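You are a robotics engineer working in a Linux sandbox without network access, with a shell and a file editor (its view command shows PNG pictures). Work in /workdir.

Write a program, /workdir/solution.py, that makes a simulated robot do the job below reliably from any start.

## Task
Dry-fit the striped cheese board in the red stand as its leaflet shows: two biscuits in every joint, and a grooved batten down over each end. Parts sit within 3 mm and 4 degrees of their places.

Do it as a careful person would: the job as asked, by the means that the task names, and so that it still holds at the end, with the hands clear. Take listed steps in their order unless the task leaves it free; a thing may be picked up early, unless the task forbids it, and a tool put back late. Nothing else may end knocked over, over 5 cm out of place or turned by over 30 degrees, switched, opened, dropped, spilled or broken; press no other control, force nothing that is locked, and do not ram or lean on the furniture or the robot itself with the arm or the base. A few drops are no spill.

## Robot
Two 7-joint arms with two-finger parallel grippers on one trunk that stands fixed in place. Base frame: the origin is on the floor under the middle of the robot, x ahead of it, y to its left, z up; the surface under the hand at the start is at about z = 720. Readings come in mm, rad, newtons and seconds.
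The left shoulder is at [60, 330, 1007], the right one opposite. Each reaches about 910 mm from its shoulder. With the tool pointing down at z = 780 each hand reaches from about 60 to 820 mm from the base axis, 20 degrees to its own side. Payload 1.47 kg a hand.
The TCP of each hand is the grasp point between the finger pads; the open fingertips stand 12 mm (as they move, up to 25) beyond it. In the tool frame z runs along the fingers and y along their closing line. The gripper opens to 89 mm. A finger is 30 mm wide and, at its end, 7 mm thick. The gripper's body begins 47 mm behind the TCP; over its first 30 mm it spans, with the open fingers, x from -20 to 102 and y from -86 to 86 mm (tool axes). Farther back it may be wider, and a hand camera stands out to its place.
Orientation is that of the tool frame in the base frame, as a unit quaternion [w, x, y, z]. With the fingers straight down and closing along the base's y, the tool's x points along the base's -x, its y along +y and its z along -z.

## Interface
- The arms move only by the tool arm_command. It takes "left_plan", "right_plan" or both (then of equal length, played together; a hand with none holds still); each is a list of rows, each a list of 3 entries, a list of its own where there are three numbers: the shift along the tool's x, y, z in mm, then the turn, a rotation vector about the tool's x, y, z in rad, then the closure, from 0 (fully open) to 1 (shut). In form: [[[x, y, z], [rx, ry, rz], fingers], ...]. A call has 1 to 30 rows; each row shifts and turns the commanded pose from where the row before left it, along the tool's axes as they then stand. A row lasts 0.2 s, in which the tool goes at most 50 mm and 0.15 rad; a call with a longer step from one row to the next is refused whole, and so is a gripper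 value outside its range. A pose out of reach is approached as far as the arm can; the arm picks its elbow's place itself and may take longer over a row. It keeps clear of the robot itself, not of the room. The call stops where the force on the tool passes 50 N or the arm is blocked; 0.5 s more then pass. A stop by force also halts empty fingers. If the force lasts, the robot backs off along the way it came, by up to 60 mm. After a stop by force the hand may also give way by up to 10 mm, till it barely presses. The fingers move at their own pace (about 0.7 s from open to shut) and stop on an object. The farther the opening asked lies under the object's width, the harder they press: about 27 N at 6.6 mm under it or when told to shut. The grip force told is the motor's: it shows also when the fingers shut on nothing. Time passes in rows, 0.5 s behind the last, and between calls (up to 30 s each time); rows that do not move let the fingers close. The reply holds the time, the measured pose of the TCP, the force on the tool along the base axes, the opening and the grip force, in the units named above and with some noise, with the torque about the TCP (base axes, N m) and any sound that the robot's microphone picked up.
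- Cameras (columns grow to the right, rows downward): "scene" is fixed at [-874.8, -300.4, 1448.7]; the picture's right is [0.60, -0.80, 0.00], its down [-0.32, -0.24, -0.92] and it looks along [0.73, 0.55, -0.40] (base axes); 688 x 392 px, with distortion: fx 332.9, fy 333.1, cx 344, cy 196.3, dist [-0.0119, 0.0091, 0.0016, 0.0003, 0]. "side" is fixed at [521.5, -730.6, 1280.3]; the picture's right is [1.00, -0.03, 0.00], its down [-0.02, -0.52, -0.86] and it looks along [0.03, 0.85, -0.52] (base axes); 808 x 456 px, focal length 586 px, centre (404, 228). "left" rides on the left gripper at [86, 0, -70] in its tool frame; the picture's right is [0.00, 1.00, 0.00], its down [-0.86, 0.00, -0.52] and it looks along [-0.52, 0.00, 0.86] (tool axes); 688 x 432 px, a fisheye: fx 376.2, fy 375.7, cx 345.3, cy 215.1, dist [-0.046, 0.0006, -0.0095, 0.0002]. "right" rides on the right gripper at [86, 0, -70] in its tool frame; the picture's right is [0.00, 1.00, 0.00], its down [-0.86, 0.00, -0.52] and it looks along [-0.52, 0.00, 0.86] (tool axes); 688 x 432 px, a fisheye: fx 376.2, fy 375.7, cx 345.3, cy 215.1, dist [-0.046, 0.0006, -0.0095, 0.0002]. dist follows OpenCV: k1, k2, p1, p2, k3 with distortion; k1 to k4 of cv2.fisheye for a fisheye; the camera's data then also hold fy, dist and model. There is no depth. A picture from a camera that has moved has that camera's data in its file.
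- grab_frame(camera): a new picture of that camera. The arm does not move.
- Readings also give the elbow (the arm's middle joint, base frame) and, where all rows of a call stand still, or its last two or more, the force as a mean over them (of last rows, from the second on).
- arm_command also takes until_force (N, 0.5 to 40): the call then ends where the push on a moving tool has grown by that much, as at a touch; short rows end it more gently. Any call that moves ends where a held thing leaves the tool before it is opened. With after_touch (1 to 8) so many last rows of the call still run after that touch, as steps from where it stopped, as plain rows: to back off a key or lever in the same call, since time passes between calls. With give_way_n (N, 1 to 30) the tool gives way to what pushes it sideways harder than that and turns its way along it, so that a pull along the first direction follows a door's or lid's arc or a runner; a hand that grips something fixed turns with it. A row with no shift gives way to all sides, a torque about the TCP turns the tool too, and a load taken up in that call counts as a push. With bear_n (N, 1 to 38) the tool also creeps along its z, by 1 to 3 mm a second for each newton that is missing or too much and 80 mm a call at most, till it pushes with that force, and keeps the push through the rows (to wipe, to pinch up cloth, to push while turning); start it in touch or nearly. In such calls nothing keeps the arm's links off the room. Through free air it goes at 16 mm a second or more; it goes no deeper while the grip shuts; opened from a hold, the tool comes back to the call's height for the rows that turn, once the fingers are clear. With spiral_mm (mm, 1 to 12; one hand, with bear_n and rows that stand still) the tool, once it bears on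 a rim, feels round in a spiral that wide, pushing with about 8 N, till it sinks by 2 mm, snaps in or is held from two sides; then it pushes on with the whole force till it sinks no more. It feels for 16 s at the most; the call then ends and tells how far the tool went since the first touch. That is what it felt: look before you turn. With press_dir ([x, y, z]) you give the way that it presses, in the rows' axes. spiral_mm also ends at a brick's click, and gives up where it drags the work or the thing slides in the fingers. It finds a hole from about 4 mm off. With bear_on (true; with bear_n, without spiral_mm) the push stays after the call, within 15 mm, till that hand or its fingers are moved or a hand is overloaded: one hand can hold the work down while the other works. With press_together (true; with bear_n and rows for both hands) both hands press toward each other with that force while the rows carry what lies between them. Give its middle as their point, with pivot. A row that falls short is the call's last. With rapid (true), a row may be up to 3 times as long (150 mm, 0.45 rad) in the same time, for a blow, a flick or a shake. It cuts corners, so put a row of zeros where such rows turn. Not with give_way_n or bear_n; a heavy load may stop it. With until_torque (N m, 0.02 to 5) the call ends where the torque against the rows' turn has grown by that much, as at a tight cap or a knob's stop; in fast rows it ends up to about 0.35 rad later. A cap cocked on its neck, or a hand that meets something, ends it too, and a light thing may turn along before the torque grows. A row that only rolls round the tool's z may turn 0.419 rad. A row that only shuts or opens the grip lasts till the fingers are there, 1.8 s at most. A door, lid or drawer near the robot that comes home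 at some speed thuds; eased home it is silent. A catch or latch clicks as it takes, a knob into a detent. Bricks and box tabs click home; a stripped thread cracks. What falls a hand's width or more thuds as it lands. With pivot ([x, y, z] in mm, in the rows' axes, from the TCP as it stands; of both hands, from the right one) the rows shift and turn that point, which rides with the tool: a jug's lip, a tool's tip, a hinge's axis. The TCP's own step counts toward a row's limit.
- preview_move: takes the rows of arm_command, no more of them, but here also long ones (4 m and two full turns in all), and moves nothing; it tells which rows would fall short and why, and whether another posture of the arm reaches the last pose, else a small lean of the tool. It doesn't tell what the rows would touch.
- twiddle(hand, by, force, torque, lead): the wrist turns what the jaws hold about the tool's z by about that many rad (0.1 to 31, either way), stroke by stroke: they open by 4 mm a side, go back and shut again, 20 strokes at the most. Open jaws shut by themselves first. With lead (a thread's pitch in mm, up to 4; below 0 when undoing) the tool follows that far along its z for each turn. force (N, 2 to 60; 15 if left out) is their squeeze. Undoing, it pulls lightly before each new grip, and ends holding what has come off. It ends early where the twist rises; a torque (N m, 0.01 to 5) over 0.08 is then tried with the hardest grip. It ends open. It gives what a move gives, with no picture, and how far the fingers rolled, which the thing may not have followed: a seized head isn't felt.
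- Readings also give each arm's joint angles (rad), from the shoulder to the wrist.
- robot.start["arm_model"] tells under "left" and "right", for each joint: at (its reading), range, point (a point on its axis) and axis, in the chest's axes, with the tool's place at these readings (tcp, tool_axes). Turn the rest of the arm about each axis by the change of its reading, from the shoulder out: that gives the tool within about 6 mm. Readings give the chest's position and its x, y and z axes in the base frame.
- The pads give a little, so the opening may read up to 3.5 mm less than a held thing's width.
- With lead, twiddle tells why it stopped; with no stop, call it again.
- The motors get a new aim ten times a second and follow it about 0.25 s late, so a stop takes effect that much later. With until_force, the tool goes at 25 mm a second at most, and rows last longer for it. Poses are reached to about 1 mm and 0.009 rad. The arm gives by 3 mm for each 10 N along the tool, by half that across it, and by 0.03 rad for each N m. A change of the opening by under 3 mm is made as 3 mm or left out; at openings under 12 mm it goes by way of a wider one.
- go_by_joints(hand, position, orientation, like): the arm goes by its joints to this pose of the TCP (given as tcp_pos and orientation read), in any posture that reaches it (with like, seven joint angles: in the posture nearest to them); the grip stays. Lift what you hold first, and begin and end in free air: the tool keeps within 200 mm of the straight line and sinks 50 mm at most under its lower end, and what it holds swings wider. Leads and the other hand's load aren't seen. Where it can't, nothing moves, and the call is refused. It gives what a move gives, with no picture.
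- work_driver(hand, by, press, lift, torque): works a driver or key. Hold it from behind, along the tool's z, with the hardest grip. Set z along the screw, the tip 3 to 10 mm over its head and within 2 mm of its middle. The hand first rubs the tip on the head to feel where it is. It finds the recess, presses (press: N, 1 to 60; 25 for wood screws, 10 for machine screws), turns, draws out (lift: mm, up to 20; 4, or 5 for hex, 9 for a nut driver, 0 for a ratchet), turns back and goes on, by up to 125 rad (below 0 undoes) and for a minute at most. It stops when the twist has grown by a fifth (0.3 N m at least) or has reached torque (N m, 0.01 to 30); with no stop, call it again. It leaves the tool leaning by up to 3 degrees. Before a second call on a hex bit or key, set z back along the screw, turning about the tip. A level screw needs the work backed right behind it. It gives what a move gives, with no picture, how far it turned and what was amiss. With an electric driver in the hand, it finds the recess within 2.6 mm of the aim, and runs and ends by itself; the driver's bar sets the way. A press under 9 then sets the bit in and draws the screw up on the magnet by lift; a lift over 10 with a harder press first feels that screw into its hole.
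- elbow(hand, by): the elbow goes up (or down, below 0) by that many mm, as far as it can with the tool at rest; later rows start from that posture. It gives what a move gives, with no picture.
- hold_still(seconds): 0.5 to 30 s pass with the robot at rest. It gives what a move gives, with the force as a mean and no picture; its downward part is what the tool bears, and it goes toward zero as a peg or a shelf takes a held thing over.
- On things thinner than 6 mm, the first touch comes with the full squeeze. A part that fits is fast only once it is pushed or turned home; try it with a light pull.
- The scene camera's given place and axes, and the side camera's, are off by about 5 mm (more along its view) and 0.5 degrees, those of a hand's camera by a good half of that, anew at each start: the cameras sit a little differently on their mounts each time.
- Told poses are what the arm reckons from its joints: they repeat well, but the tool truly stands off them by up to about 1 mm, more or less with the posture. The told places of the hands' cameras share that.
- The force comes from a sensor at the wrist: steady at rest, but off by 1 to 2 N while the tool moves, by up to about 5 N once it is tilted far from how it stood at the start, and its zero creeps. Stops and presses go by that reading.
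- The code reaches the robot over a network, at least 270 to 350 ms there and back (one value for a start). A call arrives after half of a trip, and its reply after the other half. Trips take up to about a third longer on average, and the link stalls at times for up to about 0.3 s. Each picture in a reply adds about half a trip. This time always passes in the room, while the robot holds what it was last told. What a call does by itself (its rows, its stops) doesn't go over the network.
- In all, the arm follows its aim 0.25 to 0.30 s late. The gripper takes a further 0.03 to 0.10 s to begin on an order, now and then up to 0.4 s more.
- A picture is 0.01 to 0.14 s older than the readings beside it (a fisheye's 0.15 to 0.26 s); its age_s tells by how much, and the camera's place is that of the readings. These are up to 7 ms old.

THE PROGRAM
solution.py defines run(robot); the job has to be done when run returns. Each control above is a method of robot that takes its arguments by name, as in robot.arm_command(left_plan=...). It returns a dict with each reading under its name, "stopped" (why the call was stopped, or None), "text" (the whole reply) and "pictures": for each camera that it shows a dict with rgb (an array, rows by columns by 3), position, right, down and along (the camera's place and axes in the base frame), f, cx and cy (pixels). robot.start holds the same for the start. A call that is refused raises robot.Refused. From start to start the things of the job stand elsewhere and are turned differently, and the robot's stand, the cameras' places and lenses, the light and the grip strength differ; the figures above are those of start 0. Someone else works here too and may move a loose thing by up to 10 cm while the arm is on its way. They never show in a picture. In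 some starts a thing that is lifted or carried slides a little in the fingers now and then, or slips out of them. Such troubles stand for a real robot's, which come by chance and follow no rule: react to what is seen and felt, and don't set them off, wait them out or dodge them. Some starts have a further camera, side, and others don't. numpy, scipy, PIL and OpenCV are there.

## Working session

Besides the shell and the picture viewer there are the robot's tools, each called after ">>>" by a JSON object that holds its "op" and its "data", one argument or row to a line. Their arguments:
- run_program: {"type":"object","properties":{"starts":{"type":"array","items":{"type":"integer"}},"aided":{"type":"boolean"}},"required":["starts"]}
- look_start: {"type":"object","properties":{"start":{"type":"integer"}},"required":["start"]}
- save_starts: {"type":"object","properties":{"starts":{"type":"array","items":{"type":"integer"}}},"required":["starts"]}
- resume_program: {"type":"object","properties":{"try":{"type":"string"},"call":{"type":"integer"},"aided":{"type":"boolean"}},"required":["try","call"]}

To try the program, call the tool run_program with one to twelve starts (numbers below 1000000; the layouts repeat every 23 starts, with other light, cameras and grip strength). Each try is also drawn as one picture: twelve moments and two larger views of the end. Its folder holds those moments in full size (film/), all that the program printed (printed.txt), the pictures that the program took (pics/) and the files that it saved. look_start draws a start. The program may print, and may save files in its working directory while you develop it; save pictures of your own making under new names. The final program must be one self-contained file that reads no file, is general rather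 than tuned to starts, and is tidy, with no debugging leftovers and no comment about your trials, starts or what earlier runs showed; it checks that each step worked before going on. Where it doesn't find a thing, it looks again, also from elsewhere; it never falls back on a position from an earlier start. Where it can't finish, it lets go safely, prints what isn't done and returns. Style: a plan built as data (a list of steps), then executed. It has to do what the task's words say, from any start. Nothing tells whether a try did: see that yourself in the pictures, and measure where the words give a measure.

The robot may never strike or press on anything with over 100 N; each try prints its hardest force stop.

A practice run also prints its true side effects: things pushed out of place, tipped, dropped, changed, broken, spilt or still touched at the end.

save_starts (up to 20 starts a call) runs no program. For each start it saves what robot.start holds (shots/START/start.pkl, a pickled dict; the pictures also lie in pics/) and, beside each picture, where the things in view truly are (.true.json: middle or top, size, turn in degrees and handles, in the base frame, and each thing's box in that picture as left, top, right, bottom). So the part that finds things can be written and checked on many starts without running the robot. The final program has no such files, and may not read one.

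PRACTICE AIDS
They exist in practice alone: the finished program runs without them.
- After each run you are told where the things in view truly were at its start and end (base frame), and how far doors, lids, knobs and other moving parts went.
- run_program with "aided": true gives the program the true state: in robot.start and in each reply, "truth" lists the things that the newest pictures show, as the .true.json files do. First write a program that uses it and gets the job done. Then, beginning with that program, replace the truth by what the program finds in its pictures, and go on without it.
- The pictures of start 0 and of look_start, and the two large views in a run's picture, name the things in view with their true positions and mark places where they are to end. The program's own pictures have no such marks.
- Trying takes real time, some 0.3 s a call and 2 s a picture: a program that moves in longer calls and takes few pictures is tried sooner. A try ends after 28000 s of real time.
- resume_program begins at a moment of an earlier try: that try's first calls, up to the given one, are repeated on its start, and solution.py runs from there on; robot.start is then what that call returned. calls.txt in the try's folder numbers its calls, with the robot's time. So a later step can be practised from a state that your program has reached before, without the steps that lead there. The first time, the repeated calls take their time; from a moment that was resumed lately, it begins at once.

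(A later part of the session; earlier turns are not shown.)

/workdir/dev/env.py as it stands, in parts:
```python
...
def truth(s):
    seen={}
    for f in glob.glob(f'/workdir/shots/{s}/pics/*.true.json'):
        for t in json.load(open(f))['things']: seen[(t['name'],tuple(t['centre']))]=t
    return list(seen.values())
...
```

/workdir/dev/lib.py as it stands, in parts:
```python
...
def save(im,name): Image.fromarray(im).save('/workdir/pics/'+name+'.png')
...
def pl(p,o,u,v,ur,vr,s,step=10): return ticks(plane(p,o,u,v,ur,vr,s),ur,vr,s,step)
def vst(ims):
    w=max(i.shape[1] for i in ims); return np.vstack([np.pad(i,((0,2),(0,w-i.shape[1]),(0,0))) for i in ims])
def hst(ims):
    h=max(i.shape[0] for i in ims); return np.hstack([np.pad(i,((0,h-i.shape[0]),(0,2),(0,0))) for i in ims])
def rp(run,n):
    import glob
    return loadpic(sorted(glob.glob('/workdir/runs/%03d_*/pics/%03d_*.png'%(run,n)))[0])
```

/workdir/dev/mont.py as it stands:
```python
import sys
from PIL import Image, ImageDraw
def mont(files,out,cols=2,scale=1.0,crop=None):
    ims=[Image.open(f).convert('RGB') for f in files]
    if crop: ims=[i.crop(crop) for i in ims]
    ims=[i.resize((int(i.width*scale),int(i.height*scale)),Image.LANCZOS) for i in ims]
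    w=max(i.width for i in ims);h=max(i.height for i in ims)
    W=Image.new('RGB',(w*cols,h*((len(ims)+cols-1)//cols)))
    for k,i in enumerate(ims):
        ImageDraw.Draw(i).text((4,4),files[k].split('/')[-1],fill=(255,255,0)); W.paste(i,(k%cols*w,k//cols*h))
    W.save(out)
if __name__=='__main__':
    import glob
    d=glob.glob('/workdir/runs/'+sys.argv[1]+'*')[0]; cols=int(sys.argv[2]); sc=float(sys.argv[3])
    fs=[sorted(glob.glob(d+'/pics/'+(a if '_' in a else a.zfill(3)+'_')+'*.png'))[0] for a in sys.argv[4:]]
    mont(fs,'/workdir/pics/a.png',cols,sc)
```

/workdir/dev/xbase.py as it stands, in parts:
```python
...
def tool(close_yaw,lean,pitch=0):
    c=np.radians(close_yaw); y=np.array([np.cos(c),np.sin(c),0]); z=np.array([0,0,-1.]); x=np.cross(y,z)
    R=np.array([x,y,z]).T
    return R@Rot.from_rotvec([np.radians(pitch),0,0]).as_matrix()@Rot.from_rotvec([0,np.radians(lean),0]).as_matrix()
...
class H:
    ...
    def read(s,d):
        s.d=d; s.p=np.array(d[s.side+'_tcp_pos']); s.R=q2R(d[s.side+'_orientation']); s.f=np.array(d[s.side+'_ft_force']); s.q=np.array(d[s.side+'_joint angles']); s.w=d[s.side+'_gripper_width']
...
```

View /workdir/start0/pics/000_side.png

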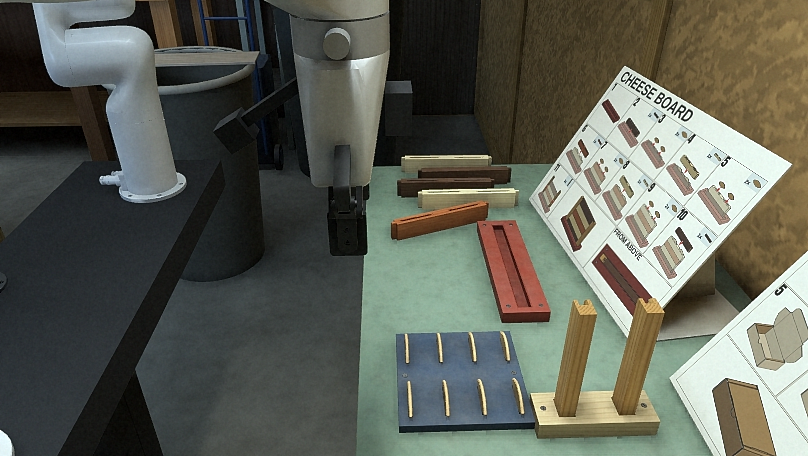

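```bash
cd /workdir && python3 - <<'E'
exec(open('dev/env.py').read())
for s in (1,2,4,6,7,8,9,11,12,14,16,21,22):
    T=truth(s)
    b=[t for t in T if 'batten' in t['name']]
    y0=b[0]['centre'][1]+310 if b else None
    print(s,'y0',y0,[(t['name'].split()[0][:3],round(t['centre'][0]),round(t['centre'][1]-(y0 or 0)),round(t['yaw'])) for t in T if 'stave' in t['name']])
print(truth(1)[0])
E
ls runs/006_start21 runs/006_start21/pics | head -80; cat dev/x3.py
```

```text
1 y0 -50.0 [('ton', 799, 52, 96), ('ton', 618, 260, 177), ('ton', 594, 9, -108), ('ton', 505, -3, -95), ('ton', 764, 338, 12)]
2 y0 100.0 [('ton', 573, 28, -39), ('ton', 609, 359, 2), ('ton', 609, 209, -176), ('ton', 811, 44, -62), ('ton', 698, 286, 19)]
4 y0 100.0 [('ton', 576, 193, 123), ('ton', 741, 361, 11), ('ton', 770, 193, -24), ('ton', 572, -30, -64), ('ton', 685, 307, 0)]
6 y0 0.0 [('ton', 706, 269, -3), ('ton', 603, 357, -3), ('ton', 807, 41, 102), ('ton', 632, 137, 71), ('ton', 685, 313, 3)]
7 y0 100.0 [('ton', 822, 115, 90), ('ton', 611, 263, -5), ('ton', 583, -26, 75), ('ton', 645, 191, -163), ('ton', 724, 346, 0)]
8 y0 0.0 [('ton', 670, 268, 3), ('ton', 590, 136, 18), ('ton', 584, -13, -27), ('ton', 716, 211, -7), ('ton', 780, 353, 1)]
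9 y0 0.0 [('ton', 695, 393, 2), ('ton', 733, 355, 1), ('ton', 542, 202, 100), ('ton', 588, -39, 40), ('ton', 693, 255, -9)]
11 y0 -100.0 [('ton', 540, 27, -85), ('ton', 543, 274, -79), ('ton', 642, 27, -103), ('ton', 711, 230, -163), ('ton', 687, 335, 15)]
12 y0 0.0 [('ton', 610, 97, 78), ('ton', 690, 356, -5), ('ton', 759, 156, -171), ('ton', 722, 249, -10), ('ton', 695, 301, -1)]
14 y0 0.0 [('ton', 549, 109, -95), ('ton', 746, 366, 170), ('ton', 699, 171, 1), ('ton', 695, 236, 8), ('ton', 687, 308, 2)]
16 y0 100.0 [('ton', 652, 270, 2), ('ton', 795, 366, 10), ('ton', 663, 119, -117), ('ton', 558, 115, -101), ('ton', 685, 307, 0)]
21 y0 50.0 [('ton', 599, 225, -30), ('ton', 736, 348, -4), ('ton', 814, -40, 62), ('ton', 600, 54, -130), ('ton', 685, 307, 0)]
22 y0 -50.0 [('ton', 698, 222, -1), ('ton', 754, 355, 5), ('ton', 803, -92, 103), ('ton', 646, 168, -172), ('ton', 603, 281, -14)]
{'name': 'tongued walnut stave', 'centre': [799.0, 2.0, 737.0], 'size': [196.0, 18.0, 34.0], 'yaw': 96.0, 'tilt': 0, 'foot_top_z': [720.0, 754.0], 'box': [212, 336, 342, 376]}
runs/006_start21:
calls.txt
film
film.png
pics
printed.txt
solution.py

runs/006_start21/pics:
074_left.json
074_left.png
081_right.json
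081_right.png
083_right.json
083_right.png
085_right.json
085_right.png
089_right.json
089_right.png
091_right.json
091_right.png
094_right.json
094_right.png
096_right.json
096_right.png
100_right.json
100_right.png
102_right.json
102_right.png
106_right.json
106_right.png
108_right.json
108_right.png
110_right.json
110_right.png
114_right.json
114_right.png
116_right.json
116_right.png
118_right.json
118_right.png
121_right.json
121_right.png
124_right.json
124_right.png
126_right.json
126_right.png
136_left.json
136_left.png
138_left.json
138_left.png
140_left.json
140_left.png
144_left.json
144_left.png
146_left.json
146_left.png
151_right.json
151_right.png
def G(w): return float(np.clip(1-w/89.,0,1))
import builtins
def run(robot):
    L=H(robot,'left'); R=H(robot,'right')
    L.g=G(30)
    def settle(h,p,T=None,tol=0.25):
        T=h.cR if T is None else T
        h.send(h.rows(p,T)+[[[0,0,0],[0,0,0],h.g]]*2)
    L.go([560,300,960],tool(180,20))
    # biscuits with right hand
    R.g=G(20); T=tool(0,40); z=T[:,2]
    R.go([500,-200,1000],tool(45,10)); R.go([549,-200,900],T)
    for k,(bx,by,ty,ex) in enumerate([(549,-146,2,0.0),(593,-146,98,0.0)]):
        if k==1:
            R.go([560,-200,900]); T=tool(0,48); z=T[:,2]
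        lean=np.arccos(-z[2]); low=-24.5*z-15*T[:,0]*-1   # from lowest corner to TCP
        corner=np.array([bx,by-8,739.5])
        R.go(corner+low+[0,0,40],T); R.pic()
        settle(R,corner+low); R.show('at biscuit'); R.pic()
        R.grip(1.0); R.show('grip'); R.pic()
        R.go(R.cp+[0,0,15],step=4); R.show('pulled')
        R.go(R.cp+[0,0,50]); R.pic()
        tgt=np.array([725+ex,ty-8,764.5])+low
        settle(R,tgt+[0,0,40]); R.show('above40'); R.pic()
        settle(R,tgt+[0,0,16]); R.show('above16'); R.pic()
        R.go(tgt+[0,0,-3],step=2,until_force=4); R.show('touch'); print('depth left',R.p-tgt); R.pic()
        R.read(robot.hold_still(seconds=0.5)); R.show('hold')
        R.grip(G(20)); R.cp=R.p.copy(); R.pic()
        R.go(R.cp+[0,0,40]); R.pic()
    R.go([600,-200,900],tool(0,30))
    # maple
    c=np.array([600,104,0.]); T=tool(140,35); z=T[:,2]
    L.go(c+[0,0,880],T)
    tip=c+[0,0,744]
    L.go(tip-24*z+[0,0,40]); settle(L,tip-24*z); L.grip(1.0); L.show('grip')
    L.go(L.cp+[0,0,80])
    T=tool(180,35); z=T[:,2]
    tip=np.array([725,50,744+42.])
    L.go(tip-24*z+[-40,0,30],T); L.pic()
    settle(L,tip-24*z+[0,0,20]); L.show('above'); L.pic()
    L.go(tip-24*z+[0,0,-4],step=2,until_force=8); L.show('touch'); print('left',L.p-(tip-24*z)); L.pic()
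    L.grip(G(30)); L.cp=L.p.copy(); L.go(L.p+[0,0,40]); L.pic()
    L.go(L.cp+[0,20,50]); L.pic()
    L.go([560,300,960],tool(180,20))
    R.go([600,0,830],tool(45,30)); R.go([610,50,790],tool(90,60)); R.show('view'); R.pic()
```

```bash
cd /workdir && python3 dev/mont.py 006 3 0.75 81 85 91 94 96 100 136 138 140 144 146 151; ls runs/005_start21/pics | tr '\n' ' '
```

```text
000_left.json 000_left.png 000_right.json 000_right.png 000_scene.json 000_scene.png 000_side.json 000_side.png 033_right.json 033_right.png 036_right.json 036_right.png 039_right.json 039_right.png 042_right.json 042_right.png 049_left.json 049_left.png 051_left.json 051_left.png 054_left.json 054_left.png 056_left.json 056_left.png 058_left.json 058_left.png 061_left.json 061_left.png 063_left.json 063_left.png 066_left.json 066_left.png 071_left.json 071_left.png 073_left.json 073_left.png 
```

View /workdir/pics/a.png

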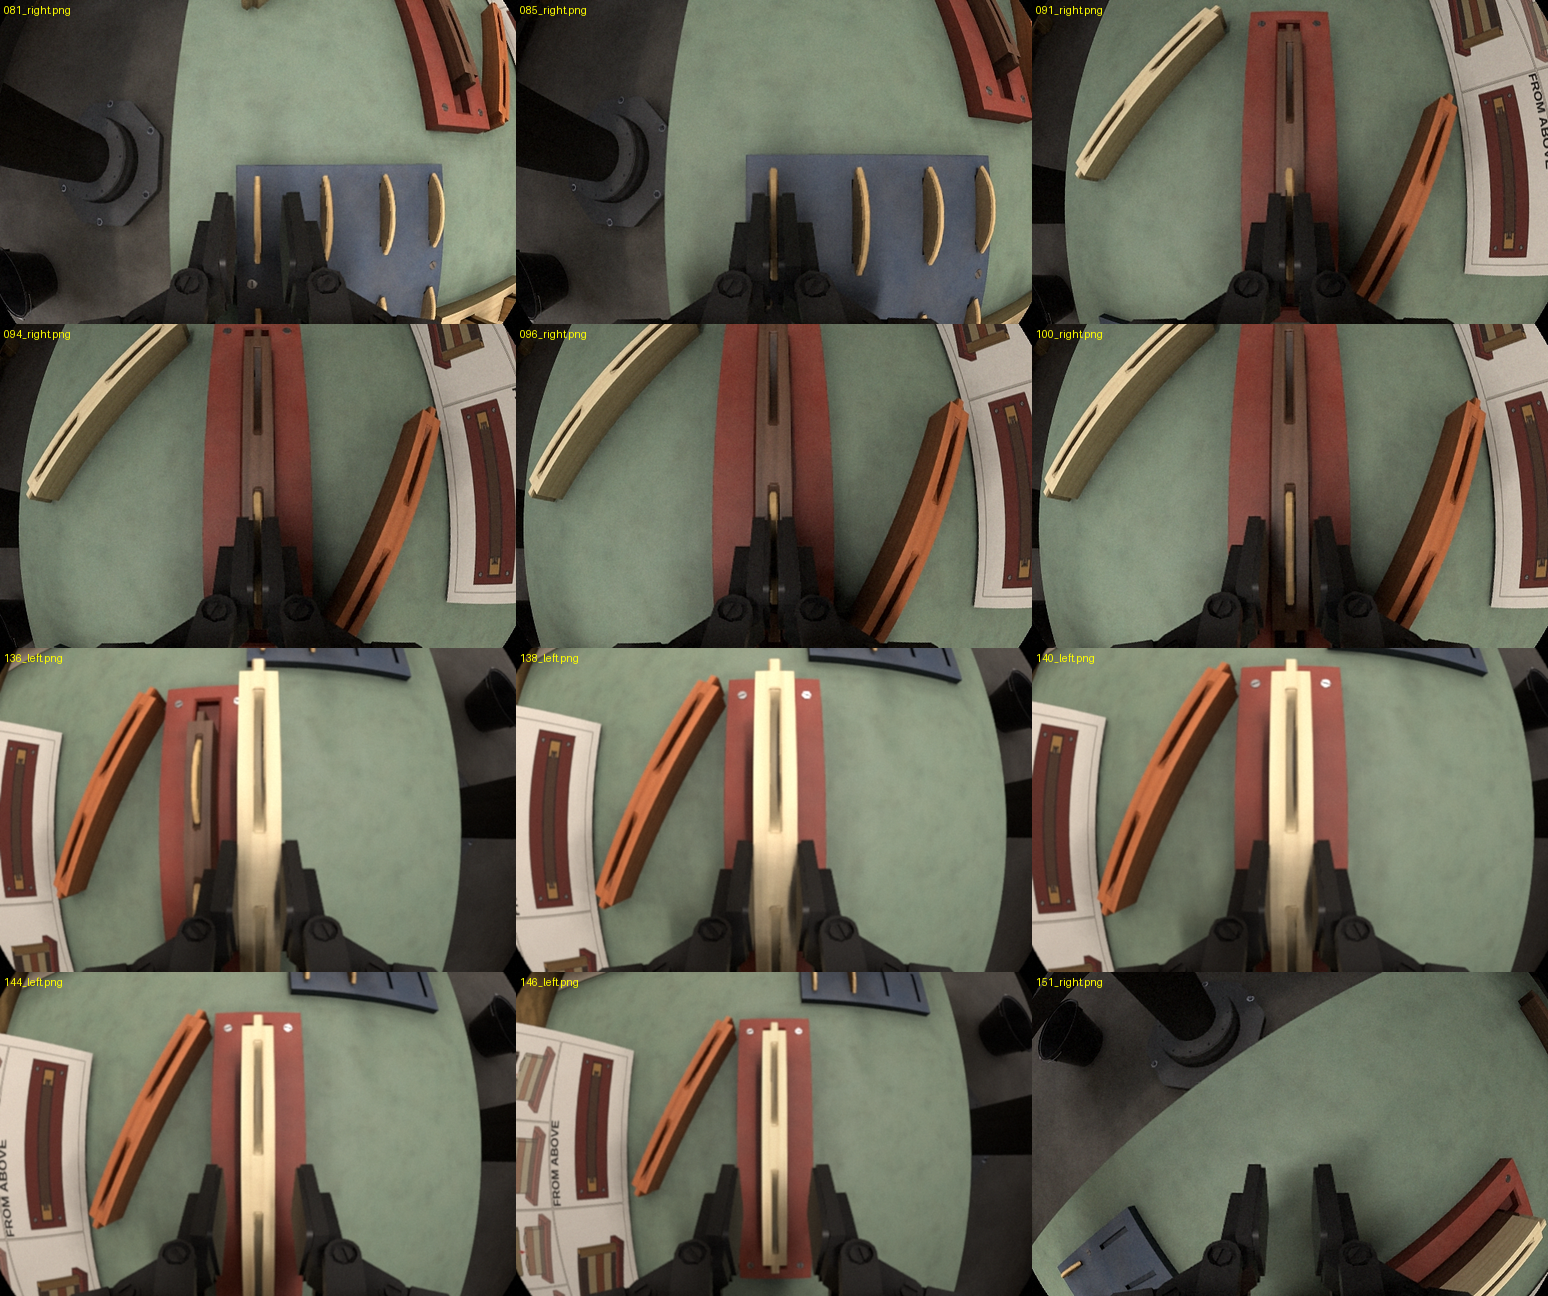

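```bash
cd /workdir && python3 - <<'E'
exec(open('dev/env.py').read())
p=rp(6,85)
ims=[pl(p,[x-2,-146,737],[0,1,0],[0,0,-1],(-40,40),(-20,15),8) for x in (593,637,681)]
p=rp(6,151)
ims.append(cv2.resize(p['rgb'][200:,400:],None,fx=2.2,fy=2.2))
save(hst([vst(ims[:2]),vst(ims[2:])]),'a')
st=pickle.load(open('shots/1/start.pkl','rb'))
print(st['arm_model']['left']['range'],st['arm_model']['right']['range'])
print(st.keys())
for s in range(23):
    st=pickle.load(open(f'shots/{s}/start.pkl','rb'))
    print(s,np.array(st['chest position']),np.array(st['left_joint angles']),np.array(st['right_joint angles']),np.array(st['left_tcp_pos']).round(),np.array(st['right_tcp_pos']).round())
E
python3 dev/mont.py 004 3 0.7 $(ls runs/004_start21/pics | grep png | grep -v '^000' | cut -c1-3 | head -0) 2>/dev/null; ls runs/004_start21/pics | grep png | tr '\n' ' '
```

```text
[[-3.05433, 3.05433], [-2.02458, 2.05949], [-3.05433, 3.05433], [-0.05236, 3.15905], [-3.05433, 3.05433], [-1.65806, 3.10669], [-3.05433, 3.05433]] [[-3.05433, 3.05433], [-2.02458, 2.05949], [-3.05433, 3.05433], [-0.05236, 3.15905], [-3.05433, 3.05433], [-1.65806, 3.10669], [-3.05433, 3.05433]]
dict_keys(['stopped', 'text', 'time_s', 'left_tcp_pos', 'left_orientation', 'left_ft_force', 'left_wrist_torque', 'left_gripper_width', 'left_grip_force', 'left_joint angles', 'left_elbow', 'right_tcp_pos', 'right_orientation', 'right_ft_force', 'right_wrist_torque', 'right_gripper_width', 'right_grip_force', 'right_joint angles', 'right_elbow', 'chest position', 'chest axes', 'pictures', 'arm_model'])
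0 [  -0.    -0.  1007.1] [ 1.27 -0.45 -0.87  2.11 -0.35  1.35 -2.61] [ 1.78 -0.8  -1.21  1.99 -0.74  1.52 -2.39] [ 451.  242. 1034.] [ 492. -265. 1016.]
1 [   0.2    0.1 1007. ] [ 0.5  -0.07  0.02  2.06  0.    1.15 -2.62] [-1.76 -0.35  1.48  1.96  0.37  1.24  2.73] [451. 103. 989.] [ 529. -389.  994.]
2 [   0.1    0.1 1006.9] [ 0.68 -0.3  -0.25  2.04 -0.07  1.39 -2.69] [ 1.44 -0.27 -1.21  2.07 -0.27  1.19 -2.79] [ 425.  182. 1070.] [ 504. -272.  988.]
3 [   0.1   -0.1 1007. ] [ 0.11  0.2   0.51  1.8  -0.1   1.17 -2.49] [-1.14 -0.7   0.85  2.2   0.51  1.47  2.66] [498.  43. 976.] [ 421. -329. 1038.]
4 [   0.1    0.  1007.1] [ 0.66 -0.38 -0.29  2.25 -0.11  1.26 -2.72] [-1.01  0.65  1.61  1.85 -0.67  1.37 -2.38] [ 412.  212. 1020.] [ 536. -193.  986.]
5 [  -0.    -0.3 1006.9] [ 1.51 -0.56 -1.14  2.18 -0.53  1.26 -2.53] [ 1.5  -0.38 -0.88  1.97 -0.3   1.43 -2.44] [468. 257. 980.] [ 436. -156. 1069.]
6 [  -0.     0.1 1007.1] [ 0.55 -0.11 -0.05  2.1  -0.01  1.15 -2.64] [ 1.97 -0.64 -1.54  1.82 -0.65  1.39 -2.56] [448. 120. 988.] [ 557. -275.  996.]
7 [   0.    -0.  1007.2] [ 0.7  -0.22 -0.24  2.06 -0.05  1.3  -2.66] [ 1.49 -0.41 -0.88  2.02 -0.32  1.4  -2.44] [ 436.  154. 1040.] [ 433. -162. 1058.]
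8 [   0.1    0.  1007. ] [ 0.69 -0.28 -0.25  2.07 -0.07  1.34 -2.68] [-1.22  0.44  1.67  1.94 -0.46  1.28 -2.54] [ 429.  174. 1052.] [ 520. -214.  997.]
9 [  -0.1   -0.2 1006.9] [ 0.23  0.03  0.14  1.98 -0.01  1.13 -2.77] [ 1.4  -0.55 -0.84  2.17 -0.41  1.38 -2.42] [508. 158. 975.] [ 418. -200. 1033.]
10 [  -0.    -0.  1007.1] [ 0.7  -0.21 -0.23  2.09 -0.05  1.26 -2.66] [-1.08  0.61  1.53  1.78 -0.62  1.38 -2.57] [ 437.  153. 1028.] [ 567. -263.  995.]
11 [  -0.2   -0.1 1007. ] [ 0.09  0.07  0.42  1.94 -0.03  1.13 -2.62] [-1.06 -0.4   0.82  2.02  0.29  1.41  2.81] [490.  93. 974.] [ 464. -360. 1061.]
12 [  -0.    -0.1 1007. ] [ 0.7  -0.14 -0.21  2.13 -0.03  1.15 -2.64] [ 1.22 -0.36 -1.    2.04 -0.31  1.32 -2.82] [444. 132. 988.] [ 486. -305. 1030.]
13 [  -0.1   -0.  1007. ] [ 2.16 -0.67 -1.64  1.79 -0.69  1.35 -2.46] [-1.    0.68  1.48  1.79 -0.7   1.35 -2.5 ] [567. 228. 973.] [ 574. -245.  967.]
14 [   0.1    0.1 1007.1] [ 0.51 -0.08  0.02  2.    0.    1.22 -2.61] [-0.37 -0.28 -0.44  2.19 -0.13  1.21  2.39] [ 452.  100. 1010.] [ 322. -634. 1005.]
15 [   0.     0.1 1007.1] [ 1.65 -0.45 -1.21  2.05 -0.44  1.29 -2.54] [ 1.83 -0.67 -1.26  2.02 -0.65  1.41 -2.37] [ 486.  222. 1005.] [ 487. -218. 1005.]
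16 [  -0.1   -0.2 1006.9] [ 1.59 -0.5  -1.18  2.12 -0.48  1.26 -2.53] [ 0.81 -0.15 -0.3   1.95 -0.04  1.34 -2.62] [478. 238. 988.] [ 445. -126. 1055.]
17 [  -0.1   -0.1 1006.9] [ 0.69 -0.27 -0.25  2.08 -0.07  1.33 -2.68] [ 1.43 -0.51 -0.84  2.08 -0.38  1.43 -2.42] [ 429.  173. 1050.] [ 422. -190. 1056.]
18 [  -0.1   -0.1 1007.1] [ 0.09  0.18 -0.77  1.76  0.13  1.25  2.43] [ 1.29 -0.74 -0.75  2.22 -0.48  1.51 -2.42] [ 482.  627. 1007.] [ 389. -251. 1052.]
19 [  -0.1    0.3 1007.1] [-0.62  0.15 -0.06  1.85  0.01  1.14  2.46] [ 1.39 -0.51 -1.15  2.17 -0.49  1.24 -2.67] [463. 653. 968.] [ 477. -301.  979.]
20 [   0.1   -0.1 1007. ] [ 0.55 -0.11 -0.05  2.1  -0.01  1.15 -2.64] [ 1.5  -0.69 -1.04  2.13 -0.59  1.43 -2.48] [447. 119. 986.] [ 454. -272. 1019.]
21 [   0.1    0.1 1006.9] [-0.48  0.47  0.87  1.55 -0.37  1.29 -2.71] [ 1.42 -0.49 -0.86  2.15 -0.37  1.34 -2.43] [622. 219. 980.] [ 424. -185. 1028.]
22 [   0.     0.  1006.9] [ 0.46 -0.09  0.05  2.12  0.    1.11 -2.64] [ 1.16 -0.53 -0.87  2.17 -0.4   1.35 -2.68] [448. 116. 975.] [ 445. -292. 1024.]
000_left.png 000_right.png 000_scene.png 000_side.png 002_left.png 005_left.png 007_left.png 009_left.png 019_left.png 021_left.png 024_left.png 029_left.png 035_right.png 037_right.png 039_right.png 043_right.png 045_right.png 054_right.png 
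```

View /workdir/pics/a.png

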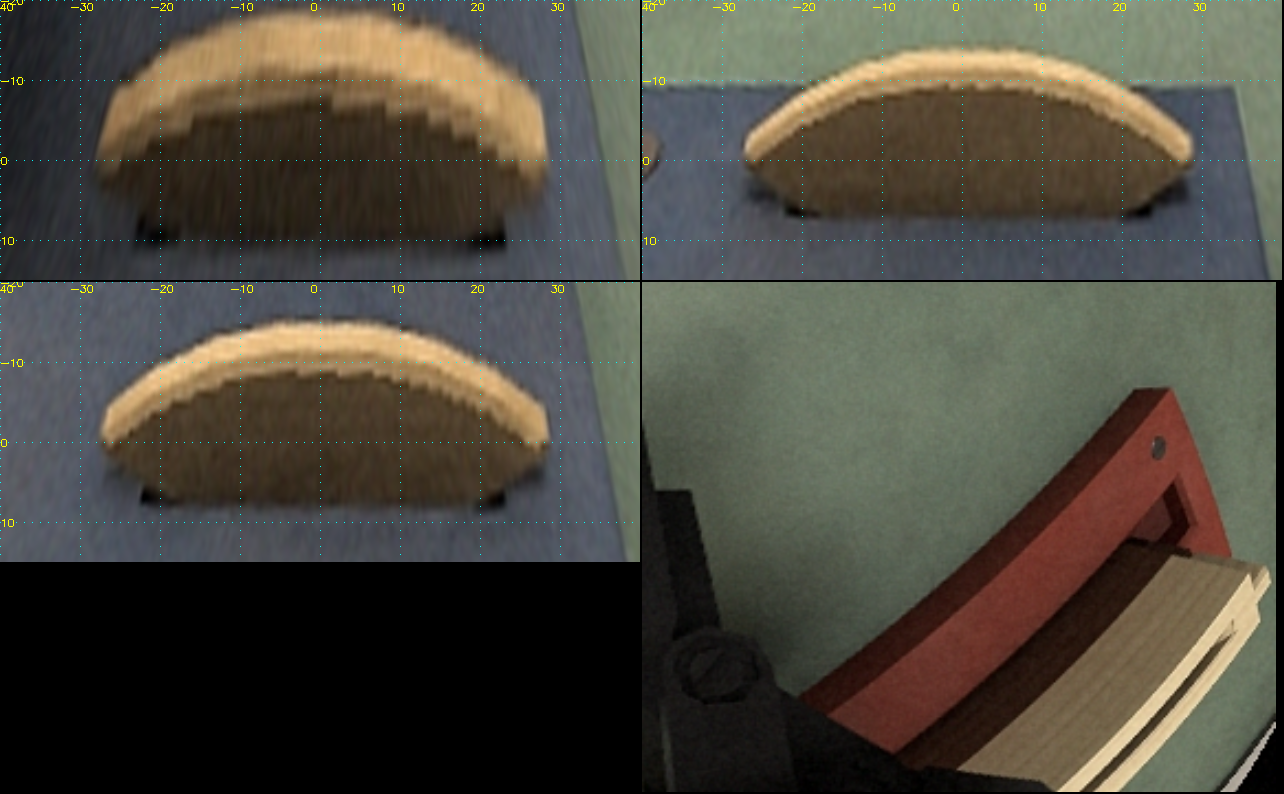

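```bash
cd /workdir && cat > dev/x5.py <<'E'
import time
def ori(az,lean,pitch=0): return tool(az-90,lean,pitch)
def stretch(p,R,S):
    z=R[:,2]; rel=p-247*z-S; a=rel@z
    return np.hypot(np.linalg.norm(rel-a*z)-76,a)
def run(robot):
    L=H(robot,'left'); R=H(robot,'right')
    def path(h,p,az,lean,n):
        rows=[]; p0=h.cp.copy()
        for i in range(1,n+1):
            f=i/n; rows+=h.rows(p0+(np.array(p)-p0)*f,ori(h.az+(az-h.az)*f,h.lean+(lean-h.lean)*f),n=1)
        h.az,h.lean=az,lean
        return rows
    L.lean=R.lean=0
    L.az=-180 if L.q[6]<0 else 180; R.az=180 if R.q[6]<0 else -180
    d=robot.arm_command(left_plan=path(L,[560,300,980],0,31,26),right_plan=path(R,[480,-400,1030],0,31,26)); L.read(d); R.read(d)
    print(list(d.keys()),d['text'])
    def prev(h,goals,full=False):
        sv=(h.cp.copy(),h.cR.copy(),h.az,h.lean); rows=[]
        for p,az,lean in goals: rows+=path(h,p,az,lean,3)
        st=stretch(h.cp,h.cR,np.array([60,330 if h is L else -330,1007]))
        h.cp,h.cR,h.az,h.lean=sv
        t=time.time(); d=robot.preview_move(**{h.side+'_plan':rows})
        if full: print(d)
        print(goals[-1],'stretch %.0f'%st,'%.1fs'%(time.time()-t),d['text'][:420])
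    prev(L,[([725,0,800],-90,35)],True)
    prev(L,[([725,-160,800],-90,35)],True)
    for y in(-70,-90,-110,-130): prev(L,[([725,y,770],-90,35)])
    for y in(-110,-130,-150): prev(L,[([725,y,770],-90,50)])
    for az in(90,120,150,-170,-200,-230): prev(L,[([600,200,850],az,0)])
    prev(L,[([600,100,900],120,-60),([725,220,1010],90,-60),([725,220,825],90,-60)])
    prev(R,[([730,-420,830],-90,-35),([725,-210,1010],-90,-35)])
    prev(R,[([800,-410,890],0,20),([580,-100,930],90,20),([580,0,930],190,20)])
E
cat dev/xbase.py dev/x5.py > solution.py
```

```text
(no output)
```

>>> {"op": "run_program", "data": {
  "starts": [21]
}}

```text
start 21: the program ran to its end; ended at 12 s after 19 calls; force stops 0; side effects: none; picture: runs/008_start21/film.png
truly, at the start (base frame, mm): tongued walnut stave middle [599.0, 275.0, 737.0], turned -30.0 degrees; tongued maple stave middle [736.0, 398.0, 737.0], turned -4.0 degrees; tongued cherry stave middle [814.0, 10.0, 737.0], turned 62.0 degrees; tongued maple stave middle [600.0, 104.0, 737.0], turned -130.0 degrees; tongued walnut stave middle [685.0, 357.0, 737.0], turned 0.0 degrees; oval beech biscuit middle [549.0, -146.0, 737.0], turned -90.0 degrees; oval beech biscuit middle [593.0, -146.0, 737.0], turned -90.0 degrees; oval beech biscuit middle [637.0, -146.0, 737.0], turned -90.0 degrees; oval beech biscuit middle [681.0, -146.0, 737.0], turned -90.0 degrees; oval beech biscuit middle [549.0, -234.0, 737.0], turned -90.0 degrees; oval beech biscuit middle [593.0, -234.0, 737.0], turned -90.0 degrees; oval beech biscuit middle [637.0, -234.0, 737.0], turned -90.0 degrees; oval beech biscuit middle [681.0, -234.0, 737.0], turned -90.0 degrees; grooved oak batten middle [730.0, -260.0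, 811.0], turned -90.0 degrees; grooved oak batten middle [800.0, -260.0, 811.0], turned -90.0 degrees; cheese board leaflet middle [982.0, 150.0, 853.0], turned -90.0 degrees
truly, at the end (base frame, mm): tongued walnut stave middle [599.0, 275.0, 737.0], turned -30.0 degrees; tongued maple stave middle [736.0, 398.0, 737.0], turned -4.0 degrees; tongued cherry stave middle [814.0, 10.0, 737.0], turned 62.0 degrees; tongued maple stave middle [600.0, 104.0, 737.0], turned -130.0 degrees; tongued walnut stave middle [685.0, 357.0, 737.0], turned 0.0 degrees; oval beech biscuit middle [549.0, -146.0, 737.0], turned -90.0 degrees; oval beech biscuit middle [593.0, -146.0, 737.0], turned -90.0 degrees; oval beech biscuit middle [637.0, -146.0, 737.0], turned -90.0 degrees; oval beech biscuit middle [681.0, -146.0, 737.0], turned -90.0 degrees; oval beech biscuit middle [549.0, -234.0, 737.0], turned -90.0 degrees; oval beech biscuit middle [593.0, -234.0, 737.0], turned -90.0 degrees; oval beech biscuit middle [637.0, -234.0, 737.0], turned -90.0 degrees; oval beech biscuit middle [681.0, -234.0, 737.0], turned -90.0 degrees; grooved oak batten middle [730.0, -260.0, 811.0], turned -90.0 degrees; grooved oak batten middle [800.0, -260.0, 811.0], turned -90.0 degrees; brown mailer left inner wall middle [625.0, -554.0, 721.0], turned to 0.0 degrees (shut 90.0, open 0.0)
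truly, parts that move: brown mailer left inner wall turns from 90 (shut) to 0 (open) degrees: 0 at the start, 0 to 0 on the way, 0 at the end
bout the tool's z of: [4.014, -3.665]
chest position: [0.1, 0.1, 1006.9]
chest axes: [[1.0, 0.0, -0.0001], [0.0, 1.0, 0.0], [0.0001, 0.0, 1.0]]
{'stopped': None, 'text': 'every row is in reach', 'every row is in reach': '', 'pictures': {}}
([725, 0, 800], -90, 35) stretch 616 1.0s every row is in reach
{'stopped': None, 'text': 'left hand would fall short: row 3 (row 3: the arm is stretched; short by 29.0 mm and 0.087 rad; no clear posture reaches the last pose from here)', 'left hand would fall short': 'row 3 (row 3: the arm is stretched; short by 29.0 mm and 0.087 rad; no clear posture reaches the last pose from here)', 'pictures': {}}
([725, -160, 800], -90, 35) stretch 678 1.0s left hand would fall short: row 3 (row 3: the arm is stretched; short by 29.0 mm and 0.087 rad; no clear posture reaches the last pose from here)
([725, -70, 770], -90, 35) stretch 641 0.3s every row is in reach
([725, -90, 770], -90, 35) stretch 649 0.3s every row is in reach
([725, -110, 770], -90, 35) stretch 657 0.9s left hand would fall short: row 3 (row 3: the arm is stretched; short by 7.0 mm and 0.017 rad; no clear posture reaches the last pose from here; it does with the tool turned by [0.0, -0.436, 0.297] rad about the base axes)
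([725, -130, 770], -90, 35) stretch 666 0.9s left hand would fall short: row 3 (row 3: the arm is stretched; short by 17.0 mm and 0.052 rad; no clear posture reaches the last pose from here; it does with the tool turned by [0.0, -0.436, 0.297] rad about the base axes)
([725, -110, 770], -90, 50) stretch 644 0.3s every row is in reach
([725, -130, 770], -90, 50) stretch 652 1.0s every row is in reach
([725, -150, 770], -90, 50) stretch 660 0.9s left hand would fall short: row 3 (row 3: the arm is stretched; short by 11.0 mm and 0.035 rad; no clear posture reaches the last pose from here; it does with the tool turned by [0.0, -0.332, 0.401] rad about the base axes)
([600, 200, 850], 90, 0) stretch 488 0.3s every row is in reach
([600, 200, 850], 120, 0) stretch 488 0.3s every row is in reach
([600, 200, 850], 150, 0) stretch 488 0.3s every row is in reach
([600, 200, 850], -170, 0) stretch 488 0.3s every row is in reach
([600, 200, 850], -200, 0) stretch 488 0.3s every row is in reach
([600, 200, 850], -230, 0) stretch 488 0.3s every row is in reach
([725, 220, 825], 90, -60) stretch 600 0.3s every row is in reach
([725, -210, 1010], -90, -35) stretch 623 0.3s every row is in reach
([580, 0, 930], 190, 20) stretch 648 1.0s every row is in reach
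```

```bash
cd /workdir && head -30 runs/008_start21/printed.txt | cut -c1-700; python3 dev/mont.py 004 3 0.75 35 37 39 43 45 54
```

```text
['stopped', 'text', 'time_s', 'left_tcp_pos', 'left_orientation', 'left_ft_force', 'left_wrist_torque', 'left_gripper_width', 'left_grip_force', 'left_joint angles', 'left_elbow', 'right_tcp_pos', 'right_orientation', 'right_ft_force', 'right_wrist_torque', 'right_gripper_width', 'right_grip_force', 'right_joint angles', 'right_elbow', "left joints allow a turn about the tool's z of", "right joints allow a turn about the tool's z of", 'chest position', 'chest axes', 'pictures'] time_s: 5.9
left_tcp_pos: [560.0, 300.1, 980.4]
left_orientation: [0.001, 0.964, 0.001, 0.267]
left_ft_force: [0.2, -0.1, 0.2]
left_wrist_torque: [0.0, 0.04, -0.01]
left_gripper_width: 88.8
left_grip_force: 0.0
left_joint angles: [-0.757, -0.295, 0.827, 2.428, 0.422, 0.4, -0.237]
left_elbow: [50.0, 267.1, 1298.1]
right_tcp_pos: [479.8, -400.5, 1029.9]
right_orientation: [-0.001, 0.964, 0.0, 0.265]
right_ft_force: [0.2, 0.5, -0.2]
right_wrist_torque: [-0.05, 0.01, -0.01]
right_gripper_width: 88.8
right_grip_force: 0.3
right_joint angles: [0.237, -0.59, -0.41, 2.562, -0.239, 0.604, -0.01]
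right_elbow: [-54.0, -379.3, 1277.0]
left joints allow a turn about the tool's z of: [3.142, -3.84]
right joints allow a turn about the tool's z of: [4.014, -3.665]
chest position: [0.1, 0.1, 1006.9]
chest axes: [[1.0, 0.0, -0.0001], [0.0, 1.0, 0.0], [0.0001, 0.0, 1.0]]
{'stopped': None, 'text': 'every row is in reach', 'every row is in reach': '', 'pictures': {}}
([725, 0, 800], -90, 35) stretch 616 1.0s every row is in reach
{'stopped': None, 'text': 'left hand would fall short: row 3 (row 3: the arm is stretched; short by 29.0 mm and 0.087 rad; no clear posture reaches the last pose from here)', 'left hand would fall short': 'row 3 (row 3: the arm is stretched; short by 29.0 mm and 0.087 rad; no clear posture reaches the last pose from here)', 'pictures': {}}
([725, -160, 800], -90, 35) stretch 678 1.0s left hand would fall short: row 3 (row 3: the arm is stretched; short by 29.0 mm and 0.087 rad; no clear posture reaches the last pose from here)
([725, -70, 770], -90, 35) stretch 641 0.3s every row is in reach
([725, -90, 770], -90, 35) stretch 649 0.3s every row is in reach
([725, -110, 770], -90, 35) stretch 657 0.9s left hand would fall short: row 3 (row 3: the arm is stretched; short by 7.0 mm and 0.017 rad; no clear posture reaches the last pose from here; it does with the tool turned by [0.0, -0.436, 0.297] rad about the base axes)
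([725, -130, 770], -90, 35) stretch 666 0.9s left hand would fall short: row 3 (row 3: the arm is stretched; short by 17.0 mm and 0.052 rad; no clear posture reaches the last pose from here; it does with the tool turned by [0.0, -0.436, 0.297] rad about the base axes)
([725, -110, 770], -90, 50) stretch 644 0.3s every row is in reach
```

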